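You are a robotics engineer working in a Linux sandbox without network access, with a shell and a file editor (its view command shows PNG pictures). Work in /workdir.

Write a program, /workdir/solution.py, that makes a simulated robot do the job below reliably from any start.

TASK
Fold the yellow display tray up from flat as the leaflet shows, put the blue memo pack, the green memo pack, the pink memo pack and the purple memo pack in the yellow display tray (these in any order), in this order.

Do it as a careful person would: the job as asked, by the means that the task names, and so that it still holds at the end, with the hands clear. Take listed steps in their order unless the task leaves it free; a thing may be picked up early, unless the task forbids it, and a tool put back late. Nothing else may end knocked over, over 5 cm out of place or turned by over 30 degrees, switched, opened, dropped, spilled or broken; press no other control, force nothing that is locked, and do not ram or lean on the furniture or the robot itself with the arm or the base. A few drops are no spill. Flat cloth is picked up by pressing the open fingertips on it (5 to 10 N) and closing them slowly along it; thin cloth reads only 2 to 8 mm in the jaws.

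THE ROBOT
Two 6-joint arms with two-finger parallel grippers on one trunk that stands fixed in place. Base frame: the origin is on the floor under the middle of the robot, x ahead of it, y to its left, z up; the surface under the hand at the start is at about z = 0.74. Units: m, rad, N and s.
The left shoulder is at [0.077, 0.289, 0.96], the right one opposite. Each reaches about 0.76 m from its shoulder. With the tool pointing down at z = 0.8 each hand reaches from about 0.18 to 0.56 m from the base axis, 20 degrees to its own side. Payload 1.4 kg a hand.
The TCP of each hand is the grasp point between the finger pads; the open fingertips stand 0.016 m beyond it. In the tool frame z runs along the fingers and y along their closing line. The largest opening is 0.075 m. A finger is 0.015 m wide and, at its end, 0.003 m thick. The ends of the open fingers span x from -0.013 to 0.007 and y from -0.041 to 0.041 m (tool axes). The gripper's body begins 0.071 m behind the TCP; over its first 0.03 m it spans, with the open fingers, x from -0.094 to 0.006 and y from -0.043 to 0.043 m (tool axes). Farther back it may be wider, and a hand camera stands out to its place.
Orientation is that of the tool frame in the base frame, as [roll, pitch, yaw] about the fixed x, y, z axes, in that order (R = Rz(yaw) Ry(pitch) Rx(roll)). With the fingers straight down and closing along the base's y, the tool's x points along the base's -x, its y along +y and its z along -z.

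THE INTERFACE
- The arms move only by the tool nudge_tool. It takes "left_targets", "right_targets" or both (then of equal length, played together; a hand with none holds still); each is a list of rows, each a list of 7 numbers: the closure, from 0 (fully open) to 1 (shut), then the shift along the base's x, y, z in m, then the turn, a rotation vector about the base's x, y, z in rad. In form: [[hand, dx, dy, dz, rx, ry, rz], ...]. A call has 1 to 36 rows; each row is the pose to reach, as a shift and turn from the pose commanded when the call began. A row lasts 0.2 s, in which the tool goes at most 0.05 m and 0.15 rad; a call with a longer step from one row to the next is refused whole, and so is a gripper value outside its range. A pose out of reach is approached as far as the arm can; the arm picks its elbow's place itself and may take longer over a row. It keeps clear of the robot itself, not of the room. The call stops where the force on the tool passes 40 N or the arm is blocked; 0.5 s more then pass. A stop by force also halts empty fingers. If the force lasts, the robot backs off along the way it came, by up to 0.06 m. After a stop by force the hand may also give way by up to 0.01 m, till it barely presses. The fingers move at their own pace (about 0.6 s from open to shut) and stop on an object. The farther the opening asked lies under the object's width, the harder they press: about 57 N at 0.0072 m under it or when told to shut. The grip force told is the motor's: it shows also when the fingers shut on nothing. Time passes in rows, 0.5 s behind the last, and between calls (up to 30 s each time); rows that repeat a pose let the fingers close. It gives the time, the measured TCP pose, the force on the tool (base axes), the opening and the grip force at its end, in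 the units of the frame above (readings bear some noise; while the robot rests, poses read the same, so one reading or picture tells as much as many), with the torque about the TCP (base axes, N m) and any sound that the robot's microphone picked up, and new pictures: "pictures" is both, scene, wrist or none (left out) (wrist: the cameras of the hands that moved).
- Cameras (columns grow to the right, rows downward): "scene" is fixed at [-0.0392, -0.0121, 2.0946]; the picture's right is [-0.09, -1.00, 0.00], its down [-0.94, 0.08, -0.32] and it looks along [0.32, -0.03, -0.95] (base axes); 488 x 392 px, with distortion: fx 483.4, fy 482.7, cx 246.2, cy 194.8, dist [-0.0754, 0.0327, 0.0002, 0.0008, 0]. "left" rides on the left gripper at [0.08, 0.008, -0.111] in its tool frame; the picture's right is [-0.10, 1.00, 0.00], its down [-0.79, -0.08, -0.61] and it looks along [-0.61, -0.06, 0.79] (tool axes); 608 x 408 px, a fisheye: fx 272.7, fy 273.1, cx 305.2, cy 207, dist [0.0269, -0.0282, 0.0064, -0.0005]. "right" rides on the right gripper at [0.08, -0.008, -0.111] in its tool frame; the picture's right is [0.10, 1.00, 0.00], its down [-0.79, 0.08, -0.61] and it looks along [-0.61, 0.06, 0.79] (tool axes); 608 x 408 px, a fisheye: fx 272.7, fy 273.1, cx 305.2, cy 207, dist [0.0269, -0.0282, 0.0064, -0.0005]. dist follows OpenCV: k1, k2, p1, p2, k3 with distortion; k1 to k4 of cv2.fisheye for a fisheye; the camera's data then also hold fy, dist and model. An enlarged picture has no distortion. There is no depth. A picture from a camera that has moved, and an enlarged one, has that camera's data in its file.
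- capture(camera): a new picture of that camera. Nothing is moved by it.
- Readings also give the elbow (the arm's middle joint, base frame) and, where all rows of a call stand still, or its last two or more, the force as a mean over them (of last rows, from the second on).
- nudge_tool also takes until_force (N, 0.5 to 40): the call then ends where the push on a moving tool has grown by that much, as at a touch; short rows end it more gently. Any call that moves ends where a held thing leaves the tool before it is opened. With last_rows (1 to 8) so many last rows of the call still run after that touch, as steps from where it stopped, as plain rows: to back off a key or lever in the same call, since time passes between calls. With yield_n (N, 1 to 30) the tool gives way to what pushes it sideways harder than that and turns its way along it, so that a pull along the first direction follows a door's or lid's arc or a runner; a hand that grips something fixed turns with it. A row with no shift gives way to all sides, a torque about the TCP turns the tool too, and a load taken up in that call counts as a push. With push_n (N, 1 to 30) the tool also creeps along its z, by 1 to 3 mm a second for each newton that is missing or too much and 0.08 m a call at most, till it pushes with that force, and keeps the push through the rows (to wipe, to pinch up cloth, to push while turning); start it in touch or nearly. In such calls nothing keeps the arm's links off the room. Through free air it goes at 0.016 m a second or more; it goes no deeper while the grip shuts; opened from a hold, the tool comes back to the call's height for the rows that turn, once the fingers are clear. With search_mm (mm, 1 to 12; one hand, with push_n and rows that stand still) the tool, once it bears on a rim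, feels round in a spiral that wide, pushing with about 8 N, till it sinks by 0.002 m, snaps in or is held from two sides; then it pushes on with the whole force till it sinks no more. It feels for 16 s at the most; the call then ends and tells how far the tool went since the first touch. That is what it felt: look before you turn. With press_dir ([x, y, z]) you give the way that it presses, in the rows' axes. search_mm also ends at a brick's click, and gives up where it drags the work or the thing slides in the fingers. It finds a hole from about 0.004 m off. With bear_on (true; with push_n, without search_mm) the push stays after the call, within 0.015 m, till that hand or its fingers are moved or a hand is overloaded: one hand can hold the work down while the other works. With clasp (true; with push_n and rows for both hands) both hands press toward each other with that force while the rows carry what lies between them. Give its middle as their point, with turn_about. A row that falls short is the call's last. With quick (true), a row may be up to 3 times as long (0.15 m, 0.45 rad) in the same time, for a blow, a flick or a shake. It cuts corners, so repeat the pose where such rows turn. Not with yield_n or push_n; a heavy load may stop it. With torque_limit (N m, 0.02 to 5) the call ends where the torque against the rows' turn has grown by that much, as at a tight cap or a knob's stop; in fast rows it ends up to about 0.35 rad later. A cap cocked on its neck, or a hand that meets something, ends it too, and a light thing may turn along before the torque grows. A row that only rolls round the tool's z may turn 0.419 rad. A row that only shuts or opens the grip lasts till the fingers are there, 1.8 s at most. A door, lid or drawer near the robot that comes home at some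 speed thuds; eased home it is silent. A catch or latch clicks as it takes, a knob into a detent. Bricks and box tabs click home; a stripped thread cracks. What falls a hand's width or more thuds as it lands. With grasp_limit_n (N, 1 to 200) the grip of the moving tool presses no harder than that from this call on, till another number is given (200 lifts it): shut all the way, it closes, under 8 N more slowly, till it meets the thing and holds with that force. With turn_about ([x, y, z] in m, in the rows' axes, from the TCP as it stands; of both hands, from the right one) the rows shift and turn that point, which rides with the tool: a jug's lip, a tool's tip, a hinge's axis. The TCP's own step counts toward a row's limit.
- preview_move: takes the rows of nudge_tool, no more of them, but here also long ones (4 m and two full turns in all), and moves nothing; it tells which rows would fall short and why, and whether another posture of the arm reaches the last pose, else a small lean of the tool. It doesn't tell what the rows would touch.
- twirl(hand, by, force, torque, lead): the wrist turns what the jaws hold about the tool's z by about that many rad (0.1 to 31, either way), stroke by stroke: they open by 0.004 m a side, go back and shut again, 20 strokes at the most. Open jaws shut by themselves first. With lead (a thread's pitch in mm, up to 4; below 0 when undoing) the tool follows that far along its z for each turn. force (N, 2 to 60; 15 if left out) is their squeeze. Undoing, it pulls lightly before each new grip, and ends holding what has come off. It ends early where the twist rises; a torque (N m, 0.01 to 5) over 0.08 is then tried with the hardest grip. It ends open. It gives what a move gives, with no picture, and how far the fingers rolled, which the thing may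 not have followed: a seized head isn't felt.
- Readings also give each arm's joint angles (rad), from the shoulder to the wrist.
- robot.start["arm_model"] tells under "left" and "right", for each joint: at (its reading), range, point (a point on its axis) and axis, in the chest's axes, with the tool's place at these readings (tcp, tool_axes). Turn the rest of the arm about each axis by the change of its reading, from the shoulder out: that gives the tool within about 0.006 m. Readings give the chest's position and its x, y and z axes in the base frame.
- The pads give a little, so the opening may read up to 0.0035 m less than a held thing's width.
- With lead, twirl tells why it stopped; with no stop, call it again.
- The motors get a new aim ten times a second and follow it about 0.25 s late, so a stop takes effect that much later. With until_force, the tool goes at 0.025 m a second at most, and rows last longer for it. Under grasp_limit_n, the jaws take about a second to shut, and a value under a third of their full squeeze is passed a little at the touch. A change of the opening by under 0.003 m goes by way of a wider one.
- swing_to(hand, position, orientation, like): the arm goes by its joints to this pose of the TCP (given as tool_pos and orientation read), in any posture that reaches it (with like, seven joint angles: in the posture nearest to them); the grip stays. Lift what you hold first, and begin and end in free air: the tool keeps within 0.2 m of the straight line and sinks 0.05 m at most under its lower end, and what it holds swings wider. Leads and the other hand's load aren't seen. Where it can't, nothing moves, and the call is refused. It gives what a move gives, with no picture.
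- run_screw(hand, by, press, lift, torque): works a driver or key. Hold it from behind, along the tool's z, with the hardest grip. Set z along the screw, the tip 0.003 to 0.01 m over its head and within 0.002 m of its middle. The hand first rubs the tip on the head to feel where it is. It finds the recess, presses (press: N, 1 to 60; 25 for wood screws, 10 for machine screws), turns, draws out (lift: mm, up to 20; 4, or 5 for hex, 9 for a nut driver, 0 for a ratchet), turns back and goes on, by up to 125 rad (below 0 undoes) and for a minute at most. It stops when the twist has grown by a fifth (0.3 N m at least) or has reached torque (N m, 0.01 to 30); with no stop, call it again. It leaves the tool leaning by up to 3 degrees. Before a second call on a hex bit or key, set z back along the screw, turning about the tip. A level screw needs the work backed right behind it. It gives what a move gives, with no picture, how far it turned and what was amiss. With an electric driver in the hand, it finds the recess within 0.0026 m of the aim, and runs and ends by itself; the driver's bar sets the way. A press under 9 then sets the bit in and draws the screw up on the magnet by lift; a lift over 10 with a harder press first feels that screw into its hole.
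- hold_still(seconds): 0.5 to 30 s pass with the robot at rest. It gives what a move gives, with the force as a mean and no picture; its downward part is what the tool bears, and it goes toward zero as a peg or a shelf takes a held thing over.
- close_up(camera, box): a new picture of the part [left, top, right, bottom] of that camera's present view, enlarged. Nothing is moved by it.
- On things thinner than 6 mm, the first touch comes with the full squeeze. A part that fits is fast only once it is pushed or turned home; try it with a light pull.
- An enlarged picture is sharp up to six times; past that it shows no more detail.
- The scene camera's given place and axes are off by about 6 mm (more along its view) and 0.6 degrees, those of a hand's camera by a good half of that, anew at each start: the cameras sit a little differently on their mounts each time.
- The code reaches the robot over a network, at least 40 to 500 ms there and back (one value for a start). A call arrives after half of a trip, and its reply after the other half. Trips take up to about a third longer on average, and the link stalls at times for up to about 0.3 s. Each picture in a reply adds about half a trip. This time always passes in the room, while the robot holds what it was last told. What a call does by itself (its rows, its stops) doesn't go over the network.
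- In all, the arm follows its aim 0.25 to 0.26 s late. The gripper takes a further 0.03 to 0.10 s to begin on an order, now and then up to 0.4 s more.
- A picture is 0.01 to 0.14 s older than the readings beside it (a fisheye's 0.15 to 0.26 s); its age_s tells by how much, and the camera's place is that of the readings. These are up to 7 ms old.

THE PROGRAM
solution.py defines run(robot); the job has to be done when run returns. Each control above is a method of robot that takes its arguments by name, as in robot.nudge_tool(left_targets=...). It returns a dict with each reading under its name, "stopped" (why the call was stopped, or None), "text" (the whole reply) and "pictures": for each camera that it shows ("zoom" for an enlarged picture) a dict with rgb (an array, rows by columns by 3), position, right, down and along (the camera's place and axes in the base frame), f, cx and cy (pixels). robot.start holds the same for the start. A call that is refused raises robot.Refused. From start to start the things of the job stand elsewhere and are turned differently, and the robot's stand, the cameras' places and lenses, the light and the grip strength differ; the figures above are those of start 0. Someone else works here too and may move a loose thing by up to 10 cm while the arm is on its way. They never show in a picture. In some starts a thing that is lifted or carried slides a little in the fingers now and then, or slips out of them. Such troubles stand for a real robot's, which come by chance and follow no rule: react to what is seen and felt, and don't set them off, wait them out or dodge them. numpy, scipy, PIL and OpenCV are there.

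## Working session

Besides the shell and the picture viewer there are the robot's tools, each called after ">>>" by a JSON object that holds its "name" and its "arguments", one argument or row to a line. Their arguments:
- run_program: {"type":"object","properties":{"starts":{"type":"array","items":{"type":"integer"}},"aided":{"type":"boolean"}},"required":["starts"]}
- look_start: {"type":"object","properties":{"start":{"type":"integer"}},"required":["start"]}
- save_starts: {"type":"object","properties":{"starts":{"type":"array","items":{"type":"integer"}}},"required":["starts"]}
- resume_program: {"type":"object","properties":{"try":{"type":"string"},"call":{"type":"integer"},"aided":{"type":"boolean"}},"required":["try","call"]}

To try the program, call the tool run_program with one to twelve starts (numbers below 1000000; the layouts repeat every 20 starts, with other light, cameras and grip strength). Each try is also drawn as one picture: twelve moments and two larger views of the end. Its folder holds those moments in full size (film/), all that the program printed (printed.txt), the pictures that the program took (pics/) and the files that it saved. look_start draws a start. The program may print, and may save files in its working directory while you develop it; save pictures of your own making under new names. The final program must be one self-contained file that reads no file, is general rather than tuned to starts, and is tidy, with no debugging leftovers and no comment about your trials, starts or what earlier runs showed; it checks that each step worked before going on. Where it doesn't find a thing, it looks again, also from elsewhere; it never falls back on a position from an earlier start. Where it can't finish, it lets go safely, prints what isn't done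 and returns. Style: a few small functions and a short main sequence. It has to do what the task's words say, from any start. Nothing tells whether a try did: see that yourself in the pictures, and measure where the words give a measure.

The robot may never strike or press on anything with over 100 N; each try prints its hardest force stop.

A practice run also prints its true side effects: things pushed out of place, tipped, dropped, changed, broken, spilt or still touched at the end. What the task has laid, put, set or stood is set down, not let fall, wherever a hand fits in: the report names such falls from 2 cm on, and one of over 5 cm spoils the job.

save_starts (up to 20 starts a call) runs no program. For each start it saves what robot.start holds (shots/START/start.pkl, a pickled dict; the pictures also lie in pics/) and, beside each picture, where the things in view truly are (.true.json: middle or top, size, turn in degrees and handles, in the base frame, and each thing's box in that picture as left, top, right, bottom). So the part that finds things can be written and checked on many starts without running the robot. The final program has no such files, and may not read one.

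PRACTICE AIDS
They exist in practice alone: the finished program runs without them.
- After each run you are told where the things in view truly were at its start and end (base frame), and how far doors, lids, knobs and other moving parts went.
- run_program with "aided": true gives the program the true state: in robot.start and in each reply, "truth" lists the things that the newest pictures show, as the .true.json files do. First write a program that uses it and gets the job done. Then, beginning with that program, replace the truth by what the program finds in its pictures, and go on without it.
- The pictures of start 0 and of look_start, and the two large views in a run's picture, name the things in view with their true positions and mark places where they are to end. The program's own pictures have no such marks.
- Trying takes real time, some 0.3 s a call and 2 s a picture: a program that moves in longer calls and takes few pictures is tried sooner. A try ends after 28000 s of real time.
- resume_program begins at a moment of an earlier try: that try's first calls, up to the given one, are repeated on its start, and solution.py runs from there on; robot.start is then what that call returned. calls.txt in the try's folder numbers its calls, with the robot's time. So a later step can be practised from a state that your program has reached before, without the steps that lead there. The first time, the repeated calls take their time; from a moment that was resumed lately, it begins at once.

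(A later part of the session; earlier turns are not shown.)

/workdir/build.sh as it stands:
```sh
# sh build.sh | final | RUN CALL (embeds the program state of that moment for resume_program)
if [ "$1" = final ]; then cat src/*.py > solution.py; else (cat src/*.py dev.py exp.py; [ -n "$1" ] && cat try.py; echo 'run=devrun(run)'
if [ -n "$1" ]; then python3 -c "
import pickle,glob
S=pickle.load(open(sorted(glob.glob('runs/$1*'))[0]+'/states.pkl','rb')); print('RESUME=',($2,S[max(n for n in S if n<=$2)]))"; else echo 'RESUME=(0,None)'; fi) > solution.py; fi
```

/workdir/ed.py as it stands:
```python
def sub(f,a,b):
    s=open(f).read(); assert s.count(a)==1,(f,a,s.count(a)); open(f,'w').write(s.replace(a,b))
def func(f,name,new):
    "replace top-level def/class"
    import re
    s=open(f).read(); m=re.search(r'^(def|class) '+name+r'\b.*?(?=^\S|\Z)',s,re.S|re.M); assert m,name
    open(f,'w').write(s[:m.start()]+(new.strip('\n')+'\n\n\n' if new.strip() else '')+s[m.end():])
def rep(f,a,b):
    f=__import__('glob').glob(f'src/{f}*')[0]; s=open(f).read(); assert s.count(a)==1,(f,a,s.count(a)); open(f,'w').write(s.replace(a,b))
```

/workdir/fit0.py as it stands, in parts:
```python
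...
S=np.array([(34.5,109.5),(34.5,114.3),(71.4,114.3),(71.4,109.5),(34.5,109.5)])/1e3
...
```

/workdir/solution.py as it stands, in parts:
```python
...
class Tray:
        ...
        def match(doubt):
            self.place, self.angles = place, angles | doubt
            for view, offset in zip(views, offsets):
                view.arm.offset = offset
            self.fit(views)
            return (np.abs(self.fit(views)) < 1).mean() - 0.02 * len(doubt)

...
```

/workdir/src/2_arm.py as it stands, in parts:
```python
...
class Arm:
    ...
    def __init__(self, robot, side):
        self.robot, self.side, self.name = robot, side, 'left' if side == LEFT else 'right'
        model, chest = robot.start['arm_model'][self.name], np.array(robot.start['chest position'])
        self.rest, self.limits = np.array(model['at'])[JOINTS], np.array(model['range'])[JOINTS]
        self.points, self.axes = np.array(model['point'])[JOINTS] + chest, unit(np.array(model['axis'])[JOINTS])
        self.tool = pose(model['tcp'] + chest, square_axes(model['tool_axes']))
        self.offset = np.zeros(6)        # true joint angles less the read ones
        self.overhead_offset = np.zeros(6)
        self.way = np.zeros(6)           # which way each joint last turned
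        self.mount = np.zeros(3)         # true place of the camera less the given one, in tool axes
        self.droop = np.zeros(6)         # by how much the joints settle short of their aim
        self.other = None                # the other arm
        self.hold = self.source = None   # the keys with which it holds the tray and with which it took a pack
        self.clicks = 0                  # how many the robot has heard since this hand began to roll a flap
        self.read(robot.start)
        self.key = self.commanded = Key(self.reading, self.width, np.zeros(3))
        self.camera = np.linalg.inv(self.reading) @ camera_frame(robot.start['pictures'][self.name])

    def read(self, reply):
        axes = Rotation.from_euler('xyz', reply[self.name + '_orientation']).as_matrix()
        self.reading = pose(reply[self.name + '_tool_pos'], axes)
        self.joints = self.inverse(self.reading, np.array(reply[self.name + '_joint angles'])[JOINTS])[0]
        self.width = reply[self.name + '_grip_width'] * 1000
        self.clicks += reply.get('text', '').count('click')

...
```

```bash
cd /workdir && sed -n 800,1160p solution.py; python3 -m pyflakes solution.py 2>&1 | head
```

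```text
GRASP, CARRY = 8, 78        # heights of the fingertips
LOOKOUTS = [((290, -320, 250), 0, -3), ((410, -360, 250), 0, -20), ((460, -280, 240), 0, -35),
            ((350, -170, 220), 60, -5), ((380, -450, 250), -30, -15)]
COVERS = {'blue': lambda red, blue: (blue > 0.25) & (red < 0.38),
          'green': lambda red, blue: (blue < -0.18) & (red < 0.1),
          'pink': lambda red, blue: (blue > 0.12) & (red > 0.68 + 0.8 * blue),
          'purple': lambda red, blue: (blue > 0.22) & (red > 0.47) & (red < 0.5 + 0.8 * blue)}


def tints(view):
    """How much redder and how much bluer than the table each pixel is, as logarithms."""
    rgb = np.moveaxis(cv2.GaussianBlur(view.rgb, (0, 0), 0.8), 2, 0)
    logs = np.log((rgb[::2] + 3) / (rgb[1] + 3))
    return logs - np.median(logs[:, is_table(*rgb)], axis=1)[:, None, None]


def pack_outlines(view, frame, camera):
    """How a pack, its white band and the two ends of its cover appear, and its surroundings."""
    def face(start, end, z=PACK[2], margin=0):
        side = PACK[1] / 2 + margin
        corners = np.array([(start, -side, z), (end, -side, z), (end, side, z), (start, side, z)])
        points = np.linspace(corners, np.roll(corners, -1, 0), 2, endpoint=False, axis=1).reshape(-1, 3)
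        return np.float32(view.pixels(apply(frame, points), camera))

    def box(margin):
        return cv2.convexHull(np.vstack([face(-half - margin, half + margin, z, margin) for z in (0, PACK[2])]))

    half = PACK[0] / 2
    return box(0), face(-BAND, BAND), face(-half, -BAND), face(BAND, half), box(0.012)


def pack_in(view, colour):
    """How surely a view shows the pack of this colour (above 0 if it does), and the pack's frame."""
    red, blue = tints(view)
    cover, camera = np.float32(COVERS[colour](red, blue) & (view.rgb.max(2) > 30)), view.camera()
    ground = np.float32((red < 0.27) & (np.abs(blue) < 0.18) | (red > 0.3) & (blue < -0.45))
    others = sum(test(red, blue) for name, test in COVERS.items() if name != colour)
    solid = np.float32(0.4 + 0.6 * cover - 1.4 * (ground + others))

    def frame(state):
        middle = np.r_[state[:2], TABLE]
        return pose(middle + unit(camera[:3, 3] - middle) * state[3], rot(UP * state[2]))

    def score(state):
        box, band, *ends, _ = pack_outlines(view, frame(state), camera)
        return (total(solid, [box]) + total(cover, ends) - total(cover, [band])) * (1 - (state[3] / 0.12) ** 2)

    def verdict(state):
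        masks = [filled(cover.shape, [outline]) for outline in pack_outlines(view, frame(state), camera)]
        band, *ends = (cv2.mean(cover, mask)[0] for mask in masks[1:4])
        within, around = cv2.mean(ground, masks[0])[0], cv2.mean(ground, masks[4] - masks[0])[0]
        likely = max(ends) > 0.4 and band < 0.3 and within < 0.16 + 0.2 * min(ends) and around > 0.55
        return likely * (sum(ends) + around), frame(state)

    _, _, sizes, middles = cv2.connectedComponentsWithStats(np.uint8(cover))
    found = [(0, None)]
    for blob in 1 + np.argsort(-sizes[1:, 4])[:3]:
        spot = view.spot(middles[blob], PACK[2])[:2]
        if sizes[blob, 4] > 30 and np.linalg.norm(spot) < 1:
            guesses = [np.r_[spot + 0.028 * np.array(cos_sin(turn)), np.radians(turn), 0] for turn in range(0, 360, 15)]
            found.append(verdict(climb(score, max(guesses, key=score), [0.008, 0.008, 0.2, 0.02])))
    return max(found, key=lambda pair: pair[0])


def find_packs(arms):
    """Looks over the table from several places. Gives the packs' frames by colour, and the views."""
    views, best = [], dict.fromkeys(COVERS, (0, None))
    for place, yaw, lean in LOOKOUTS:
        move({arm: [above(arm.key), arm.at(BASE, place, yaw, (lean, 0))] for arm in arms}, 40)
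        views += [View(arm) for arm in arms]
        for colour in COVERS:
            best[colour] = max([best[colour]] + [pack_in(view, colour) for view in views[-2:]], key=lambda p: p[0])
        if len(views) > 2 and all(sure > 2 for sure, _ in best.values()):
            break
    return {colour: frame for colour, (sure, frame) in best.items() if sure}, views


def arm_for(arms, frame):
    return min(arms, key=lambda arm: reach(arm, frame[:3, 3])[0])


def reach(arm, point):
    """Distance and bearing (degrees, inward) of a point from the arm's shoulder."""
    ahead, left = (point - arm.points[0])[:2]
    return np.hypot(ahead, left), np.degrees(np.arctan2(-arm.side * left, ahead))


def in_the_way(point, tray, margin=0):
    """Whether a pack here is where the blank will slide or where the hands will work on it."""
    def within(place, size):
        return (np.abs(apply(np.linalg.inv(on_table(*place)), point)[:2]) < mm(*size) + margin).all()

    return within(tray.home, (195, 330)) or any(within(at, (190, 275)) for at in np.linspace(tray.place, tray.home, 4))


def in_tray(frame, tray, margin=0):
    return (np.abs(tray.local(frame[:3, 3])[:2]) < np.array([85, 95]) + margin).all()


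def obstacles(tray, packs, colour):
    """Points of the tray and of the packs of the other colours."""
    outline = np.array([(a, b, 0) for a in np.linspace(-0.5, 0.5, 5) for b in (-0.5, 0, 0.5)]) * PACK
    rim = placed(panel_frames(tray.place, tray.angles.values())[RIM_PANEL], RIM)[::4]
    return np.vstack([rim] + [apply(frame, outline) for name, frame in packs.items() if name != colour])


def graspable(arm, tray, packs, colour):
    """Whether a hand that points straight down reaches a pack, however it is turned, and has room beside it."""
    frame = packs[colour]
    crowded = (np.abs(apply(np.linalg.inv(frame), obstacles(tray, packs, colour))[:, :2]) < mm(25, 52)).all(1).any()
    return frame[0, 3] > 0.295 and reach(arm, frame[:3, 3])[0] < 0.455 and not crowded


def free_spot(arm, tray, packs, colour, views):
    """The nearest bare and handy spot of the table to which a pack can slide without pushing anything."""
    start, things = np.r_[packs[colour][:2, 3], TABLE], obstacles(tray, packs, colour)
    ring = np.array([mm(*cos_sin(angle), 0) * radius for angle in range(0, 360, 20) for radius in (35, 70)])

    def cost(spot):
        gaps = np.linalg.norm((np.linspace(start, spot, 12)[:, None] - things)[..., :2], axis=2).min(1)
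        bare = np.any([is_table(*view.colours(view.pixels(spot + ring))) for view in views], axis=0)
        bare |= np.linalg.norm(spot + ring - start, axis=1) < 0.055
        crowding = np.maximum(0.06 - gaps, 0).sum() + max(0.085 - gaps[-1], 0)
        return np.linalg.norm(spot - start) + 6 * crowding + 3 * np.mean(~bare)

    grid = [np.array([x, arm.side * y, TABLE]) for x in np.arange(0.33, 0.5, 0.02) for y in np.arange(0.3, 0.56, 0.02)]
    return min((spot for spot in grid if reach(arm, spot)[0] < 0.425 and not in_the_way(spot, tray, 0.025)), key=cost)


def close_in(arm, packs, colour, key):
    """Brings the hand over a pack by key(frame, height), looking till the pack lies right under it."""
    for height in (110, 60, 75, 60, 90):
        before = packs[colour]
        move({arm: [key(before, height)]})
        sure, frame = pack_in(View(arm), colour)
        if sure:
            packs[colour] = frame
            if height < 100 and np.linalg.norm((frame - before)[:2, 3]) < 0.015:
                return frame
        elif height > 100:
            break
    raise Trouble(f'the {colour} pack is not where it was')


def slide_pack(arm, packs, colour, spot):
    """Presses on a pack and slides it to a spot."""
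    def key(frame, height, force=(0, 0, 0)):
        distance, bearing = reach(arm, frame[:3, 3])
        lean = np.interp(distance, [0.15, 0.3, 0.45, 0.68], [15, 0, 0, -45]) * np.array(cos_sin(bearing))
        key = arm.at(pose(frame[:3, 3]), (0, 0, height), min(80, bearing + 100), lean, 20)
        return key._replace(force=np.array(force))

    start = close_in(arm, packs, colour, key)
    path = [pose(point) for point in np.linspace(start[:3, 3], spot, 5)]
    force = 3 * unit(spot - start[:3, 3]) - 6 * UP
    move({arm: [key(start, 27), key(start, 27, -6 * UP)] + [key(frame, 27, force) for frame in path]}, 10)


def push_in(arm, tray, frame):
    """Sweeps over an end wall, so that a pack that leans on it from inside comes to lie flat."""
    u = np.clip(tray.local(frame[:3, 3])[0], -50, 50)
    keys = [arm.at(tray.frame(), (u, v, z), 90, (0, -20), 30) for v, z in ((-165, 120), (-165, 55), (-86, 55))]
    move({arm: keys[:1]})
    look(arm, tray)
    move({arm: keys}, 8)


def pick_pack(arm, packs, colour):
    """Takes a pack across its width and lifts it."""
    def key(frame, height, opening=WIDEST):
        turn, easy = np.degrees(np.arctan2(-arm.side * frame[1, 0], frame[0, 0])), reach(arm, frame[:3, 3])[1] + 15
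        yaws.append(yaws[-1] + (turn - yaws[-1] + 90) % 180 - 90 if yaws else easy + (turn - easy + 90) % 180 - 90)
        return arm.at(pose(frame[:3, 3]), (0, 0, height), yaws[-1], (0, 0), opening)

    yaws = []
    move({arm: [above(arm.key), beside(arm, WIDEST)]}, 40)
    frame = close_in(arm, packs, colour, key)
    move({arm: [key(frame, 40), key(frame, GRASP)]}, 8)
    expect(strides(arm.frame(), arm.key.frame, 0.011, 1) < 1, 'the fingers did not get round the pack')
    expect(50 < grip(arm, 0, 40) < 62, f'the {colour} pack is not between the fingers')
    arm.source = arm.key
    move({arm: [key(frame, CARRY, 0)]}, 12)
    expect(arm.width > 45, 'the pack slipped out')


def beside(arm, opening):
    """The key by way of which a hand goes between the tray and its side of the table."""
    return arm.at(BASE, (370, -260, CARRY + 10), 20, (0, 0), opening)


def free_corner(arm, tray, packs, colour):
    """The corner of the tray with most room for a pack, rather at the arm's own end and at the back."""
    def room(corner):
        point = apply(tray.frame(), mm(corner[0], -arm.side * corner[1], 0))
        return min([0.068] + [np.linalg.norm(packs[name][:2, 3] - point[:2]) for name in packs if name != colour])

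    return max([(41, -47), (-41, -47), (41, 53), (-41, 53)], key=room)


def lay_pack(arm, tray, packs, colour):
    """Carries the held pack to a corner of the tray and sets it down there."""
    def key(height, opening=0, press=0):
        return arm.at(tray.frame(), (*corner, height), 90, (0, 0), opening, (0, 0, -press))

    corner = free_corner(arm, tray, packs, colour)
    move({arm: [beside(arm, 0), key(CARRY)]}, 20)
    expect(arm.width > 45, 'the pack slipped out')
    look(arm, tray)
    move({arm: [key(CARRY), key(GRASP + 12), key(GRASP + THICK, press=5)]}, 8)
    arm.source, tray.laid[colour] = None, True
    move({arm: [key(GRASP + THICK), key(GRASP + THICK, 66)] + [key(GRASP + THICK, 66)] * 3 + [key(70, 66)]}, 10)


# ---------------------------------------------------------------- the job

def ensure(job, arms, tray, step, *details, tries=8):
    """Repeats a step, with a fresh look at the tray after each go, till it finds nothing left to do.

    A step gives True only then. After a mishap the arms change places in their list, so that the other one has a
    go where either will do.
    """
    complaint = 'it does not stay so'
    for go in range(tries):
        try:
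            if go:
                let_go(arms)
                survey(arms, tray)
            if step(arms, tray, *details):
                return
        except (Trouble, arms[0].robot.Refused) as trouble:
            complaint = trouble
            arms.reverse()
    raise Trouble(f'{job} ({complaint})')


def worker(arms, end):
    return next(arm for arm in arms if arm.side == end)


def slack_wall(tray):
    """The long wall that needs holding up: the back one, unless the front one leans out farther."""
    return min((BACK, FRONT), key=lambda wall: min(tray.angles['wall', wall], 72))


def blank_found(arms, tray):
    for shift in (0, 0.08, -0.08):
        views = overhead(arms, shift)
        tray.angles = dict.fromkeys(HINGES, 0.0)
        tray.find(views, [])
        if all(map(tray.shows_in, views)):
            return True
    raise Trouble('it is not in sight')


def hands_found(arms, tray):
    """Measures against the flat blank where the cameras sit on the hands and where these truly are overhead."""
    move({arm: [arm.at(tray.frame(), (-25, -115, 50), 0, (-8, -15), WIDEST)] * 3 for arm in arms})
    for arm in arms:
        find_mount(View(arm))
    tray.find(overhead(arms), [])
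    for arm in arms:
        arm.overhead_offset = arm.offset
    tray.home[0] = np.clip(apply(tray.frame(), RIM)[:, 0].min() + 0.16, 0.36, 0.375)
    return True


def blank_ready(arms, tray):
    """Slides a pack out of the way or the blank to its home, if need be."""
    packs, views = find_packs(arms)
    for colour, frame in sorted(packs.items(), key=lambda item: -abs(item[1][1, 3])):
        if in_the_way(frame[:3, 3], tray):
            arm = arm_for(arms, frame)
            return slide_pack(arm, packs, colour, free_spot(arm, tray, packs, colour, views))
    return (np.abs(tray.place - tray.home) < [0.012, 0.02, 0.06]).all() or slide_blank(arms, tray)


def walls_up(arms, tray):
    angles = {wall: tray.angles['wall', wall] for wall in (FRONT, BACK)}
    low = [wall for wall, angle in angles.items() if angle < 47 or max(angles.values()) < 75]
    if low and blank_ready(arms, tray):
        hold_floor(arms[1], tray)
        for wall in low:
            if angles[wall] < 15:
                lift_wall(arms[0], tray, wall)
            bend_wall(arms[0], tray, wall)
    return not low


def ears_in(arms, tray, end):
    out = [wall for wall in (FRONT, BACK) if tray.angles['ear', wall, end] < 60]
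    arm = worker(arms, end)
    if out:
        hold_wall(arm.other, tray, slack_wall(tray))
    for wall in out:
        fold_ear(arm, tray, wall)
    return not out


def flap_up(arms, tray, end):
    if tray.angles['outer', end] > 33:
        return True
    arm, wall = worker(arms, end), slack_wall(tray)
    hold_wall(arm.other, tray, wall, lean=7)
    raise_flap(arm, tray, wall)


def end_closed(arms, tray, end):
    arm, upright = worker(arms, end), tray.angles['outer', end] > 75
    if upright and end in tray.locked:
        return True
    hold_wall(arm.other, tray, slack_wall(tray))
    move({arm: [at_end(arm, tray, 8, 125, 60)]})
    look(arm, tray)
    if not upright:
        roll_flap(arm, tray)
    lock_flap(arm, tray)


def packs_in(arms, tray):
    """Lays a pack in the tray, also one that has slipped into it, or brings one to where it can be taken."""
    packs, views = find_packs(arms)
    hands = {colour: arm_for(arms, frame) for colour, frame in packs.items()}
    outside = [colour for colour, frame in packs.items() if not in_tray(frame, tray)]
    for colour, arm in hands.items():
        if colour not in tray.laid and in_tray(packs[colour], tray, 35):
            tray.laid[colour] = False
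            return push_in(arm, tray, packs[colour])
    for colour in sorted(packs, key=outside.count):
        if (colour in outside or not tray.laid[colour]) and graspable(hands[colour], tray, packs, colour):
            pick_pack(hands[colour], packs, colour)
            return lay_pack(hands[colour], tray, packs, colour)
    for colour in outside:
        return slide_pack(hands[colour], packs, colour, free_spot(hands[colour], tray, packs, colour, views))
    expect(len(packs) == len(COVERS), 'a pack is not to be found')
    return True


def run(robot):
    arms = [Arm(robot, RIGHT), Arm(robot, LEFT)]
    arms[0].other, arms[1].other = arms[::-1]
    tray = Tray()
    try:
        ensure('find the blank', arms, tray, blank_found)
        ensure('measure the hands against the blank', arms, tray, hands_found)
        ensure('fold the long walls up', arms, tray, walls_up, tries=20)
        for end in (RIGHT, LEFT):
            ensure('fold the ears in', arms, tray, ears_in, end)
        for end in (LEFT, RIGHT):
            ensure('raise the end walls', arms, tray, flap_up, end)
        for end in (LEFT, RIGHT):
            ensure('roll the end walls over and lock them', arms, tray, end_closed, end)
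        ensure('put the packs in the tray', arms, tray, packs_in, tries=24)
    except Trouble as trouble:
        with suppress(Trouble, robot.Refused):
            let_go(arms)
        print('Not done, nor what comes after it:', trouble)
python3.13: No module named pyflakes
```

```bash
cd /workdir && PYTHONPATH=. python3 - <<'E'
from ed import *
rep('2',"""        self.overhead_offset = np.zeros(6)
""","""        self.overhead_offset = self.offset   # the same where the hand looks down on the whole tray
""")
E
python3 - <<'E'
import re
p='/workdir/src/2_arm.py'
s=open(p).read()
out=[]
for l in s.split('\n'):
    m=re.match(r'^(        self\.\S.*?\S)\s+# (.*)$',l)
    if m: l=m[1].ljust(45)+'# '+m[2]
    out.append(l)
open(p,'w').write('\n'.join(out))
E
sh build.sh final; sed -n 100,122p solution.py; awk 'length>120{print FILENAME": "FNR": "length}' solution.py
python3 - <<'E'
import ast,collections
t=ast.parse(open('/workdir/solution.py').read())
use=collections.Counter()
for n in ast.walk(t):
    if isinstance(n,ast.Name) and isinstance(n.ctx,ast.Load): use[n.id]+=1
    if isinstance(n,ast.Attribute) and isinstance(n.ctx,ast.Load): use[n.attr]+=1
for n in ast.walk(t):
    if isinstance(n,(ast.FunctionDef,ast.ClassDef)) and not use[n.name]: print('unused def',n.name)
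    if isinstance(n,ast.Name) and isinstance(n.ctx,ast.Store) and not use[n.id]: print('unused',n.id,n.lineno)
    if isinstance(n,ast.Attribute) and isinstance(n.ctx,ast.Store) and not use[n.attr]: print('unused attr',n.attr)
    if isinstance(n,ast.alias) and not use[n.asname or n.name]: print('unused import',n.name)
    if isinstance(n,ast.FunctionDef):
        loads={m.id for m in ast.walk(n) if isinstance(m,ast.Name) and isinstance(m.ctx,ast.Load)}
        for a in n.args.args:
            if a.arg not in loads and a.arg!='self': print('unused arg',n.name,a.arg)
        for m in ast.walk(n):
            if isinstance(m,ast.Name) and isinstance(m.ctx,ast.Store) and m.id not in loads and m.id!='_': print('unused local',n.name,m.id)
E
grep -n "offset +=\|offset\[" solution.py; tail -c 100 solution.py | od -c | tail -3
```

```text
WIDEST = 75
TIP = 16

Key = namedtuple('Key', 'frame opening force')


class Arm:
    """One arm: its kinematics, its readings and what it was last told."""

    def __init__(self, robot, side):
        self.robot, self.side, self.name = robot, side, 'left' if side == LEFT else 'right'
        model, chest = robot.start['arm_model'][self.name], np.array(robot.start['chest position'])
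        self.rest, self.limits = np.array(model['at'])[JOINTS], np.array(model['range'])[JOINTS]
        self.points, self.axes = np.array(model['point'])[JOINTS] + chest, unit(np.array(model['axis'])[JOINTS])
        self.tool = pose(model['tcp'] + chest, square_axes(model['tool_axes']))
        self.offset = np.zeros(6)            # true joint angles less the read ones
        self.overhead_offset = self.offset   # the same where the hand looks down on the whole tray
        self.way = np.zeros(6)               # which way each joint last turned
        self.mount = np.zeros(3)             # true place of the camera less the given one, in tool axes
        self.droop = np.zeros(6)             # by how much the joints settle short of their aim
        self.other = None                    # the other arm
        self.hold = self.source = None       # the keys with which it holds the tray and with which it took a pack
        self.clicks = 0                      # how many the robot has heard since this hand began to roll a flap
unused arg is_table blue
unused def run
unused def __init__
unused def __init__
unused def __init__
unused _ 338
unused _ 664
unused _ 88
unused _ 146
unused _ 854
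unused _ 854
unused _ 844
unused _ 872
0000120   f   t   e   r       i   t   :   '   ,       t   r   o   u   b
0000140   l   e   )  \n
0000144
```

>>> {"name": "run_program", "arguments": {
  "starts": [100,101,102,103,104,105,106,107,108,109]
}}

```text
start 100: the program ran to its end; ended at 984 s after 362 calls; force stops 1, the hardest at 40 N; side effects: none; picture: runs/067_start100/film.png
truly, at the start (base frame, m): yellow display tray middle [0.369, -0.019, 0.741], turned -70.0 degrees; blue memo pack middle [0.377, 0.279, 0.754], turned 156.0 degrees; yellow display tray inside top [0.373, -0.017, 0.743], turned -70.0 degrees; green memo pack middle [0.497, 0.324, 0.754], turned -128.0 degrees; pink memo pack middle [0.265, -0.342, 0.754], turned 105.0 degrees; purple memo pack middle [0.366, -0.422, 0.754], turned -167.0 degrees; yellow display tray front wall middle [0.253, -0.061, 0.741], turned to 0.0 degrees (shut 90.0, open 0.0); yellow display tray right front ear middle [0.31, -0.211, 0.741], turned to 0.0 degrees (shut 90.0, open 0.0); yellow display tray left outer wall middle [0.32, 0.115, 0.741], turned to 0.0 degrees (shut 90.0, open 0.0); yellow display tray left wall top middle [0.311, 0.141, 0.741], turned to 0.0 degrees (shut 90.0, open 0.0); yellow display tray left inner wall middle [0.301, 0.166, 0.741], turned to 0.0 degrees (shut 90.0, open 0.0); yellow display tray right outer wall middle [0.418, -0.152, 0.741], turned to 0.0 degrees (shut 90.0, open 0.0); yellow display tray right wall top middle [0.428, -0.178, 0.741], turned to 0.0 degrees (shut 90.0, open 0.0); yellow display tray left front ear middle [0.2, 0.089, 0.741], turned to 0.0 degrees (shut 90.0, open 0.0); yellow display tray right inner wall middle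 [0.437, -0.203, 0.741], turned to 0.0 degrees (shut 90.0, open 0.0); yellow display tray left back ear middle [0.428, 0.173, 0.741], turned to 0.0 degrees (shut 90.0, open 0.0)
truly, at the end (base frame, m): yellow display tray middle [0.35, 0.001, 0.741], turned -91.0 degrees; blue memo pack middle [0.392, 0.055, 0.757], turned -2.0 degrees; yellow display tray inside top [0.354, 0.001, 0.743], turned -91.0 degrees; green memo pack middle [0.309, 0.06, 0.757], turned 179.0 degrees; pink memo pack middle [0.301, -0.051, 0.757], turned 179.0 degrees; purple memo pack middle [0.383, -0.054, 0.757], turned 0.0 degrees; yellow display tray left wall top middle [0.353, 0.116, 0.789], turned to 94.7 degrees (shut 90.0, open 0.0); yellow display tray left back ear middle [0.408, 0.115, 0.766], turned to 89.7 degrees (shut 90.0, open 0.0); yellow display tray left outer wall middle [0.353, 0.12, 0.766], turned to 89.4 degrees (shut 90.0, open 0.0); yellow display tray left inner wall middle [0.352, 0.113, 0.765], turned to 84.4 degrees (shut 90.0, open 0.0); yellow display tray right wall top middle [0.347, -0.114, 0.789], turned to 93.7 degrees (shut 90.0, open 0.0); yellow display tray left front ear middle [0.297, 0.118, 0.767], turned to 89.7 degrees (shut 90.0, open 0.0); yellow display tray right back ear middle [0.402, -0.115, 0.766], turned to 89.7 degrees (shut 90.0, open 0.0); yellow display tray right outer wall middle [0.347, -0.117, 0.766], turned to 89.4 degrees (shut 90.0, open 0.0); yellow display tray right inner wall middle [0.347, -0.11, 0.765], turned to 85.4 degrees (shut 90.0, open 0.0); yellow display tray right front ear middle [0.292, -0.113, 0.767], turned to 89.7 degrees (shut 90.0, open 0.0)
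truly, parts that move: yellow display tray front wall turns from 90 (shut) to 0 (open) degrees: 0 at the start, 0 to 132.6 on the way, 86.1 at the end; yellow display tray right front ear turns from 90 (shut) to 0 (open) degrees: 0 at the start, -2.4 to 142 on the way, 89.7 at the end; yellow display tray left outer wall turns from 90 (shut) to 0 (open) degrees: 0 at the start, 0 to 91 on the way, 89.4 at the end; yellow display tray left wall top turns from 90 (shut) to 0 (open) degrees: 0 at the start, -0.3 to 99.5 on the way, 94.7 at the end; yellow display tray left inner wall turns from 90 (shut) to 0 (open) degrees: 0 at the start, 0 to 109.4 on the way, 84.4 at the end; yellow display tray right outer wall turns from 90 (shut) to 0 (open) degrees: 0 at the start, 0 to 91.3 on the way, 89.4 at the end; yellow display tray right wall top turns from 90 (shut) to 0 (open) degrees: 0 at the start, -0.3 to 98.9 on the way, 93.7 at the end; yellow display tray left front ear turns from 90 (shut) to 0 (open) degrees: 0 at the start, -2.4 to 143.1 on the way, 89.7 at the end

start 101: the program ran to its end; ended at 975 s after 376 calls; force stops 5, the hardest at 40 N; side effects: none; picture: runs/067_start101/film.png
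truly, at the start (base frame, m): yellow display tray middle [0.358, -0.041, 0.741], turned -86.0 degrees; blue memo pack middle [0.297, 0.305, 0.754], turned 113.0 degrees; yellow display tray inside top [0.362, -0.04, 0.743], turned -86.0 degrees; green memo pack middle [0.547, 0.327, 0.754], turned 66.0 degrees; pink memo pack middle [0.316, -0.339, 0.754], turned 38.0 degrees; purple memo pack middle [0.487, -0.34, 0.754], turned -24.0 degrees; yellow display tray right outer wall middle [0.369, -0.183, 0.741], turned to 0.0 degrees (shut 90.0, open 0.0); yellow display tray right wall top middle [0.371, -0.21, 0.741], turned to 0.0 degrees (shut 90.0, open 0.0); yellow display tray right inner wall middle [0.373, -0.237, 0.741], turned to 0.0 degrees (shut 90.0, open 0.0); yellow display tray right front ear middle [0.249, -0.21, 0.741], turned to 0.0 degrees (shut 90.0, open 0.0); yellow display tray right back ear middle [0.492, -0.191, 0.741], turned to 0.0 degrees (shut 90.0, open 0.0); yellow display tray left front ear middle [0.224, 0.109, 0.741], turned to 0.0 degrees (shut 90.0, open 0.0); yellow display tray front wall middle [0.235, -0.05, 0.741], turned to 0.0 degrees (shut 90.0, open 0.0); yellow display tray left outer wall middle [0.347, 0.101, 0.741], turned to 0.0 degrees (shut 90.0, open 0.0); yellow display tray left wall top middle [0.345, 0.129, 0.741], turned to 0.0 degrees (shut 90.0, open 0.0); yellow display tray back wall middle [0.481, -0.031, 0.741], turned to 0.0 degrees (shut 90.0, open 0.0)
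truly, at the end (base frame, m): yellow display tray middle [0.356, 0.008, 0.741], turned -92.0 degrees; blue memo pack middle [0.398, 0.059, 0.757], turned -2.0 degrees; yellow display tray inside top [0.36, 0.008, 0.743], turned -92.0 degrees; green memo pack middle [0.32, 0.063, 0.757], turned -2.0 degrees; pink memo pack middle [0.314, -0.042, 0.757], turned 179.0 degrees; purple memo pack middle [0.398, -0.044, 0.757], turned -1.0 degrees; yellow display tray left wall top middle [0.359, 0.123, 0.79], turned to 90.5 degrees (shut 90.0, open 0.0); yellow display tray left outer wall middle [0.359, 0.127, 0.766], turned to 89.4 degrees (shut 90.0, open 0.0); yellow display tray right wall top middle [0.353, -0.107, 0.789], turned to 93.1 degrees (shut 90.0, open 0.0); yellow display tray left back ear middle [0.414, 0.122, 0.766], turned to 89.7 degrees (shut 90.0, open 0.0); yellow display tray left inner wall middle [0.359, 0.119, 0.766], turned to 88.6 degrees (shut 90.0, open 0.0); yellow display tray left front ear middle [0.303, 0.125, 0.767], turned to 89.7 degrees (shut 90.0, open 0.0); yellow display tray right back ear middle [0.408, -0.109, 0.766], turned to 89.7 degrees (shut 90.0, open 0.0); yellow display tray right outer wall middle [0.353, -0.111, 0.766], turned to 89.4 degrees (shut 90.0, open 0.0); yellow display tray right inner wall middle [0.353, -0.103, 0.766], turned to 86.0 degrees (shut 90.0, open 0.0); yellow display tray right front ear middle [0.297, -0.106, 0.767], turned to 89.7 degrees (shut 90.0, open 0.0)
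truly, parts that move: yellow display tray right outer wall turns from 90 (shut) to 0 (open) degrees: 0 at the start, 0 to 91.3 on the way, 89.4 at the end; yellow display tray right wall top turns from 90 (shut) to 0 (open) degrees: 0 at the start, -0.3 to 99.3 on the way, 93.1 at the end; yellow display tray right inner wall turns from 90 (shut) to 0 (open) degrees: 0 at the start, 0 to 109.4 on the way, 86 at the end; yellow display tray right front ear turns from 90 (shut) to 0 (open) degrees: 0 at the start, -6.6 to 145.3 on the way, 89.7 at the end; yellow display tray right back ear turns from 90 (shut) to 0 (open) degrees: 0 at the start, -0.2 to 156.4 on the way, 89.7 at the end; yellow display tray left front ear turns from 90 (shut) to 0 (open) degrees: 0 at the start, -6.6 to 143.9 on the way, 89.7 at the end; yellow display tray front wall turns from 90 (shut) to 0 (open) degrees: 0 at the start, 0 to 135.4 on the way, 86.1 at the end; yellow display tray left outer wall turns from 90 (shut) to 0 (open) degrees: 0 at the start, 0 to 91.1 on the way, 89.4 at the end

start 102: the program ran to its end; ended at 911 s after 369 calls; force stops 0; side effects: none; picture: runs/067_start102/film.png
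truly, at the start (base frame, m): yellow display tray middle [0.411, -0.002, 0.741], turned -99.0 degrees; blue memo pack middle [0.431, 0.383, 0.754], turned 82.0 degrees; yellow display tray inside top [0.415, -0.002, 0.743], turned -99.0 degrees; green memo pack middle [0.429, 0.301, 0.754], turned -98.0 degrees; pink memo pack middle [0.424, -0.311, 0.754], turned -162.0 degrees; purple memo pack middle [0.709, -0.197, 0.754], turned -114.0 degrees; yellow display tray left front ear middle [0.317, 0.176, 0.741], turned to 0.0 degrees (shut 90.0, open 0.0); yellow display tray right front ear middle [0.265, -0.14, 0.741], turned to 0.0 degrees (shut 90.0, open 0.0); yellow display tray right outer wall middle [0.388, -0.142, 0.741], turned to 0.0 degrees (shut 90.0, open 0.0); yellow display tray right wall top middle [0.383, -0.169, 0.741], turned to 0.0 degrees (shut 90.0, open 0.0); yellow display tray front wall middle [0.289, 0.018, 0.741], turned to 0.0 degrees (shut 90.0, open 0.0); yellow display tray right inner wall middle [0.379, -0.196, 0.741], turned to 0.0 degrees (shut 90.0, open 0.0); yellow display tray left outer wall middle [0.434, 0.139, 0.741], turned to 0.0 degrees (shut 90.0, open 0.0); yellow display tray left wall top middle [0.438, 0.166, 0.741], turned to 0.0 degrees (shut 90.0, open 0.0); yellow display tray left inner wall middle [0.443, 0.192, 0.741], turned to 0.0 degrees (shut 90.0, open 0.0); yellow display tray right back ear middle [0.505, -0.179, 0.741], turned to 0.0 degrees (shut 90.0, open 0.0)
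truly, at the end (base frame, m): yellow display tray middle [0.37, 0.006, 0.741], turned -89.0 degrees; blue memo pack middle [0.409, 0.06, 0.757], turned 1.0 degrees; yellow display tray inside top [0.374, 0.006, 0.743], turned -89.0 degrees; green memo pack middle [0.334, 0.056, 0.757], turned -180.0 degrees; pink memo pack middle [0.418, -0.041, 0.757], turned 1.0 degrees; purple memo pack middle [0.332, -0.048, 0.757], turned 0.0 degrees; yellow display tray left wall top middle [0.369, 0.121, 0.789], turned to 93.8 degrees (shut 90.0, open 0.0); yellow display tray right wall top middle [0.372, -0.109, 0.79], turned to 89.4 degrees (shut 90.0, open 0.0); yellow display tray left outer wall middle [0.368, 0.125, 0.766], turned to 89.4 degrees (shut 90.0, open 0.0); yellow display tray left back ear middle [0.423, 0.122, 0.766], turned to 89.7 degrees (shut 90.0, open 0.0); yellow display tray left inner wall middle [0.369, 0.118, 0.765], turned to 85.4 degrees (shut 90.0, open 0.0); yellow display tray right outer wall middle [0.372, -0.112, 0.766], turned to 89.4 degrees (shut 90.0, open 0.0); yellow display tray right back ear middle [0.427, -0.108, 0.766], turned to 89.7 degrees (shut 90.0, open 0.0); yellow display tray left front ear middle [0.313, 0.121, 0.767], turned to 89.7 degrees (shut 90.0, open 0.0); yellow display tray right inner wall middle [0.372, -0.105, 0.766], turned to 89.8 degrees (shut 90.0, open 0.0); yellow display tray right front ear middle [0.316, -0.11, 0.767], turned to 89.7 degrees (shut 90.0, open 0.0)
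truly, parts that move: yellow display tray left front ear turns from 90 (shut) to 0 (open) degrees: 0 at the start, -8.4 to 149.3 on the way, 89.7 at the end; yellow display tray right front ear turns from 90 (shut) to 0 (open) degrees: 0 at the start, -8.4 to 142.9 on the way, 89.7 at the end; yellow display tray right outer wall turns from 90 (shut) to 0 (open) degrees: 0 at the start, -2.5 to 91.1 on the way, 89.4 at the end; yellow display tray right wall top turns from 90 (shut) to 0 (open) degrees: 0 at the start, -0.3 to 99 on the way, 89.4 at the end; yellow display tray front wall turns from 90 (shut) to 0 (open) degrees: 0 at the start, 0 to 134 on the way, 86.1 at the end; yellow display tray right inner wall turns from 90 (shut) to 0 (open) degrees: 0 at the start, 0 to 110.6 on the way, 89.8 at the end; yellow display tray left outer wall turns from 90 (shut) to 0 (open) degrees: 0 at the start, 0 to 91.7 on the way, 89.4 at the end; yellow display tray left wall top turns from 90 (shut) to 0 (open) degrees: 0 at the start, -0.2 to 98.5 on the way, 93.8 at the end

start 103: the program ran to its end; ended at 1034 s after 405 calls; force stops 1, the hardest at 40 N; side effects: none; picture: runs/067_start103/film.png
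truly, at the start (base frame, m): yellow display tray middle [0.361, -0.109, 0.741], turned -77.0 degrees; blue memo pack middle [0.441, 0.338, 0.754], turned 69.0 degrees; yellow display tray inside top [0.365, -0.108, 0.743], turned -77.0 degrees; green memo pack middle [0.562, 0.212, 0.754], turned -101.0 degrees; pink memo pack middle [0.33, -0.443, 0.754], turned 32.0 degrees; purple memo pack middle [0.624, -0.407, 0.754], turned 26.0 degrees; yellow display tray right front ear middle [0.278, -0.292, 0.741], turned to 0.0 degrees (shut 90.0, open 0.0); yellow display tray right outer wall middle [0.393, -0.248, 0.741], turned to 0.0 degrees (shut 90.0, open 0.0); yellow display tray right wall top middle [0.399, -0.275, 0.741], turned to 0.0 degrees (shut 90.0, open 0.0); yellow display tray right inner wall middle [0.405, -0.301, 0.741], turned to 0.0 degrees (shut 90.0, open 0.0); yellow display tray front wall middle [0.241, -0.136, 0.741], turned to 0.0 degrees (shut 90.0, open 0.0); yellow display tray right back ear middle [0.515, -0.238, 0.741], turned to 0.0 degrees (shut 90.0, open 0.0); yellow display tray back wall middle [0.482, -0.082, 0.741], turned to 0.0 degrees (shut 90.0, open 0.0); yellow display tray left outer wall middle [0.33, 0.03, 0.741], turned to 0.0 degrees (shut 90.0, open 0.0); yellow display tray left front ear middle [0.207, 0.02, 0.741], turned to 0.0 degrees (shut 90.0, open 0.0); yellow display tray left wall top middle [0.324, 0.057, 0.741], turned to 0.0 degrees (shut 90.0, open 0.0)
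truly, at the end (base frame, m): yellow display tray middle [0.38, 0.016, 0.741], turned -92.0 degrees; blue memo pack middle [0.426, 0.066, 0.757], turned -1.0 degrees; yellow display tray inside top [0.384, 0.016, 0.743], turned -92.0 degrees; green memo pack middle [0.342, 0.073, 0.757], turned 179.0 degrees; pink memo pack middle [0.416, -0.039, 0.757], turned 179.0 degrees; purple memo pack middle [0.335, -0.043, 0.757], turned 178.0 degrees; yellow display tray left wall top middle [0.384, 0.131, 0.789], turned to 91.0 degrees (shut 90.0, open 0.0); yellow display tray left outer wall middle [0.384, 0.135, 0.766], turned to 89.4 degrees (shut 90.0, open 0.0); yellow display tray left back ear middle [0.438, 0.129, 0.765], turned to 89.7 degrees (shut 90.0, open 0.0); yellow display tray left inner wall middle [0.384, 0.127, 0.766], turned to 88.1 degrees (shut 90.0, open 0.0); yellow display tray right wall top middle [0.376, -0.099, 0.789], turned to 94.8 degrees (shut 90.0, open 0.0); yellow display tray left front ear middle [0.328, 0.133, 0.767], turned to 89.7 degrees (shut 90.0, open 0.0); yellow display tray right back ear middle [0.431, -0.101, 0.765], turned to 89.7 degrees (shut 90.0, open 0.0); yellow display tray right outer wall middle [0.376, -0.102, 0.766], turned to 89.4 degrees (shut 90.0, open 0.0); yellow display tray right inner wall middle [0.376, -0.095, 0.765], turned to 84.3 degrees (shut 90.0, open 0.0); yellow display tray right front ear middle [0.321, -0.097, 0.767], turned to 89.7 degrees (shut 90.0, open 0.0)
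truly, parts that move: yellow display tray right front ear turns from 90 (shut) to 0 (open) degrees: 0 at the start, -9.9 to 149.7 on the way, 89.7 at the end; yellow display tray right outer wall turns from 90 (shut) to 0 (open) degrees: 0 at the start, -0.3 to 91.8 on the way, 89.4 at the end; yellow display tray right wall top turns from 90 (shut) to 0 (open) degrees: 0 at the start, -0.3 to 99.2 on the way, 94.8 at the end; yellow display tray right inner wall turns from 90 (shut) to 0 (open) degrees: 0 at the start, 0 to 109.5 on the way, 84.3 at the end; yellow display tray front wall turns from 90 (shut) to 0 (open) degrees: 0 at the start, 0 to 135.7 on the way, 86.1 at the end; yellow display tray right back ear turns from 90 (shut) to 0 (open) degrees: 0 at the start, -0.2 to 146 on the way, 89.7 at the end; yellow display tray back wall turns from 90 (shut) to 0 (open) degrees: 0 at the start, 0 to 90.4 on the way, 88.7 at the end; yellow display tray left outer wall turns from 90 (shut) to 0 (open) degrees: 0 at the start, 0 to 92.9 on the way, 89.4 at the end

start 104: the program ran to its end; ended at 1089 s after 450 calls; force stops 0; side effects: none; picture: runs/067_start104/film.png
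truly, at the start (base frame, m): yellow display tray middle [0.376, -0.073, 0.741], turned -107.0 degrees; blue memo pack middle [0.28, 0.207, 0.754], turned -105.0 degrees; yellow display tray inside top [0.379, -0.074, 0.743], turned -107.0 degrees; green memo pack middle [0.465, 0.228, 0.754], turned -39.0 degrees; pink memo pack middle [0.328, -0.466, 0.754], turned -138.0 degrees; purple memo pack middle [0.49, -0.456, 0.754], turned 49.0 degrees; yellow display tray front wall middle [0.258, -0.036, 0.741], turned to 0.0 degrees (shut 90.0, open 0.0); yellow display tray left front ear middle [0.307, 0.116, 0.741], turned to 0.0 degrees (shut 90.0, open 0.0); yellow display tray left outer wall middle [0.418, 0.063, 0.741], turned to 0.0 degrees (shut 90.0, open 0.0); yellow display tray right inner wall middle [0.317, -0.261, 0.741], turned to 0.0 degrees (shut 90.0, open 0.0); yellow display tray left wall top middle [0.426, 0.089, 0.741], turned to 0.0 degrees (shut 90.0, open 0.0); yellow display tray right wall top middle [0.325, -0.235, 0.741], turned to 0.0 degrees (shut 90.0, open 0.0); yellow display tray right outer wall middle [0.333, -0.209, 0.741], turned to 0.0 degrees (shut 90.0, open 0.0); yellow display tray left inner wall middle [0.434, 0.115, 0.741], turned to 0.0 degrees (shut 90.0, open 0.0); yellow display tray right front ear middle [0.212, -0.19, 0.741], turned to 0.0 degrees (shut 90.0, open 0.0); yellow display tray right back ear middle [0.445, -0.262, 0.741], turned to 0.0 degrees (shut 90.0, open 0.0)
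truly, at the end (base frame, m): yellow display tray middle [0.369, -0.001, 0.741], turned -89.0 degrees; blue memo pack middle [0.408, 0.049, 0.757], turned -179.0 degrees; yellow display tray inside top [0.373, -0.001, 0.743], turned -89.0 degrees; green memo pack middle [0.323, 0.054, 0.757], turned -178.0 degrees; pink memo pack middle [0.412, -0.054, 0.757], turned 2.0 degrees; purple memo pack middle [0.334, -0.053, 0.757], turned -178.0 degrees; yellow display tray right wall top middle [0.372, -0.116, 0.79], turned to 86.3 degrees (shut 90.0, open 0.0); yellow display tray left wall top middle [0.366, 0.114, 0.789], turned to 92.5 degrees (shut 90.0, open 0.0); yellow display tray right outer wall middle [0.372, -0.12, 0.766], turned to 89.4 degrees (shut 90.0, open 0.0); yellow display tray left back ear middle [0.421, 0.115, 0.765], turned to 89.7 degrees (shut 90.0, open 0.0); yellow display tray left outer wall middle [0.366, 0.117, 0.766], turned to 89.4 degrees (shut 90.0, open 0.0); yellow display tray right back ear middle [0.426, -0.115, 0.765], turned to 89.7 degrees (shut 90.0, open 0.0); yellow display tray right inner wall middle [0.372, -0.113, 0.766], turned to 92.8 degrees (shut 90.0, open 0.0); yellow display tray left inner wall middle [0.366, 0.11, 0.766], turned to 86.7 degrees (shut 90.0, open 0.0); yellow display tray right front ear middle [0.316, -0.118, 0.767], turned to 89.7 degrees (shut 90.0, open 0.0); yellow display tray left front ear middle [0.311, 0.113, 0.767], turned to 89.7 degrees (shut 90.0, open 0.0)
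truly, parts that move: yellow display tray front wall turns from 90 (shut) to 0 (open) degrees: 0 at the start, 0 to 122.8 on the way, 86.1 at the end; yellow display tray left front ear turns from 90 (shut) to 0 (open) degrees: 0 at the start, -7 to 153.4 on the way, 89.7 at the end; yellow display tray left outer wall turns from 90 (shut) to 0 (open) degrees: 0 at the start, -1.9 to 90.7 on the way, 89.4 at the end; yellow display tray right inner wall turns from 90 (shut) to 0 (open) degrees: 0 at the start, 0 to 110.2 on the way, 92.8 at the end; yellow display tray left wall top turns from 90 (shut) to 0 (open) degrees: 0 at the start, -0.3 to 99 on the way, 92.5 at the end; yellow display tray right wall top turns from 90 (shut) to 0 (open) degrees: 0 at the start, -0.2 to 99.9 on the way, 86.3 at the end; yellow display tray right outer wall turns from 90 (shut) to 0 (open) degrees: 0 at the start, 0 to 91.2 on the way, 89.4 at the end; yellow display tray left inner wall turns from 90 (shut) to 0 (open) degrees: 0 at the start, 0 to 107 on the way, 86.7 at the end

start 105: the program ran to its end; ended at 920 s after 352 calls; force stops 0; side effects: none; picture: runs/067_start105/film.png
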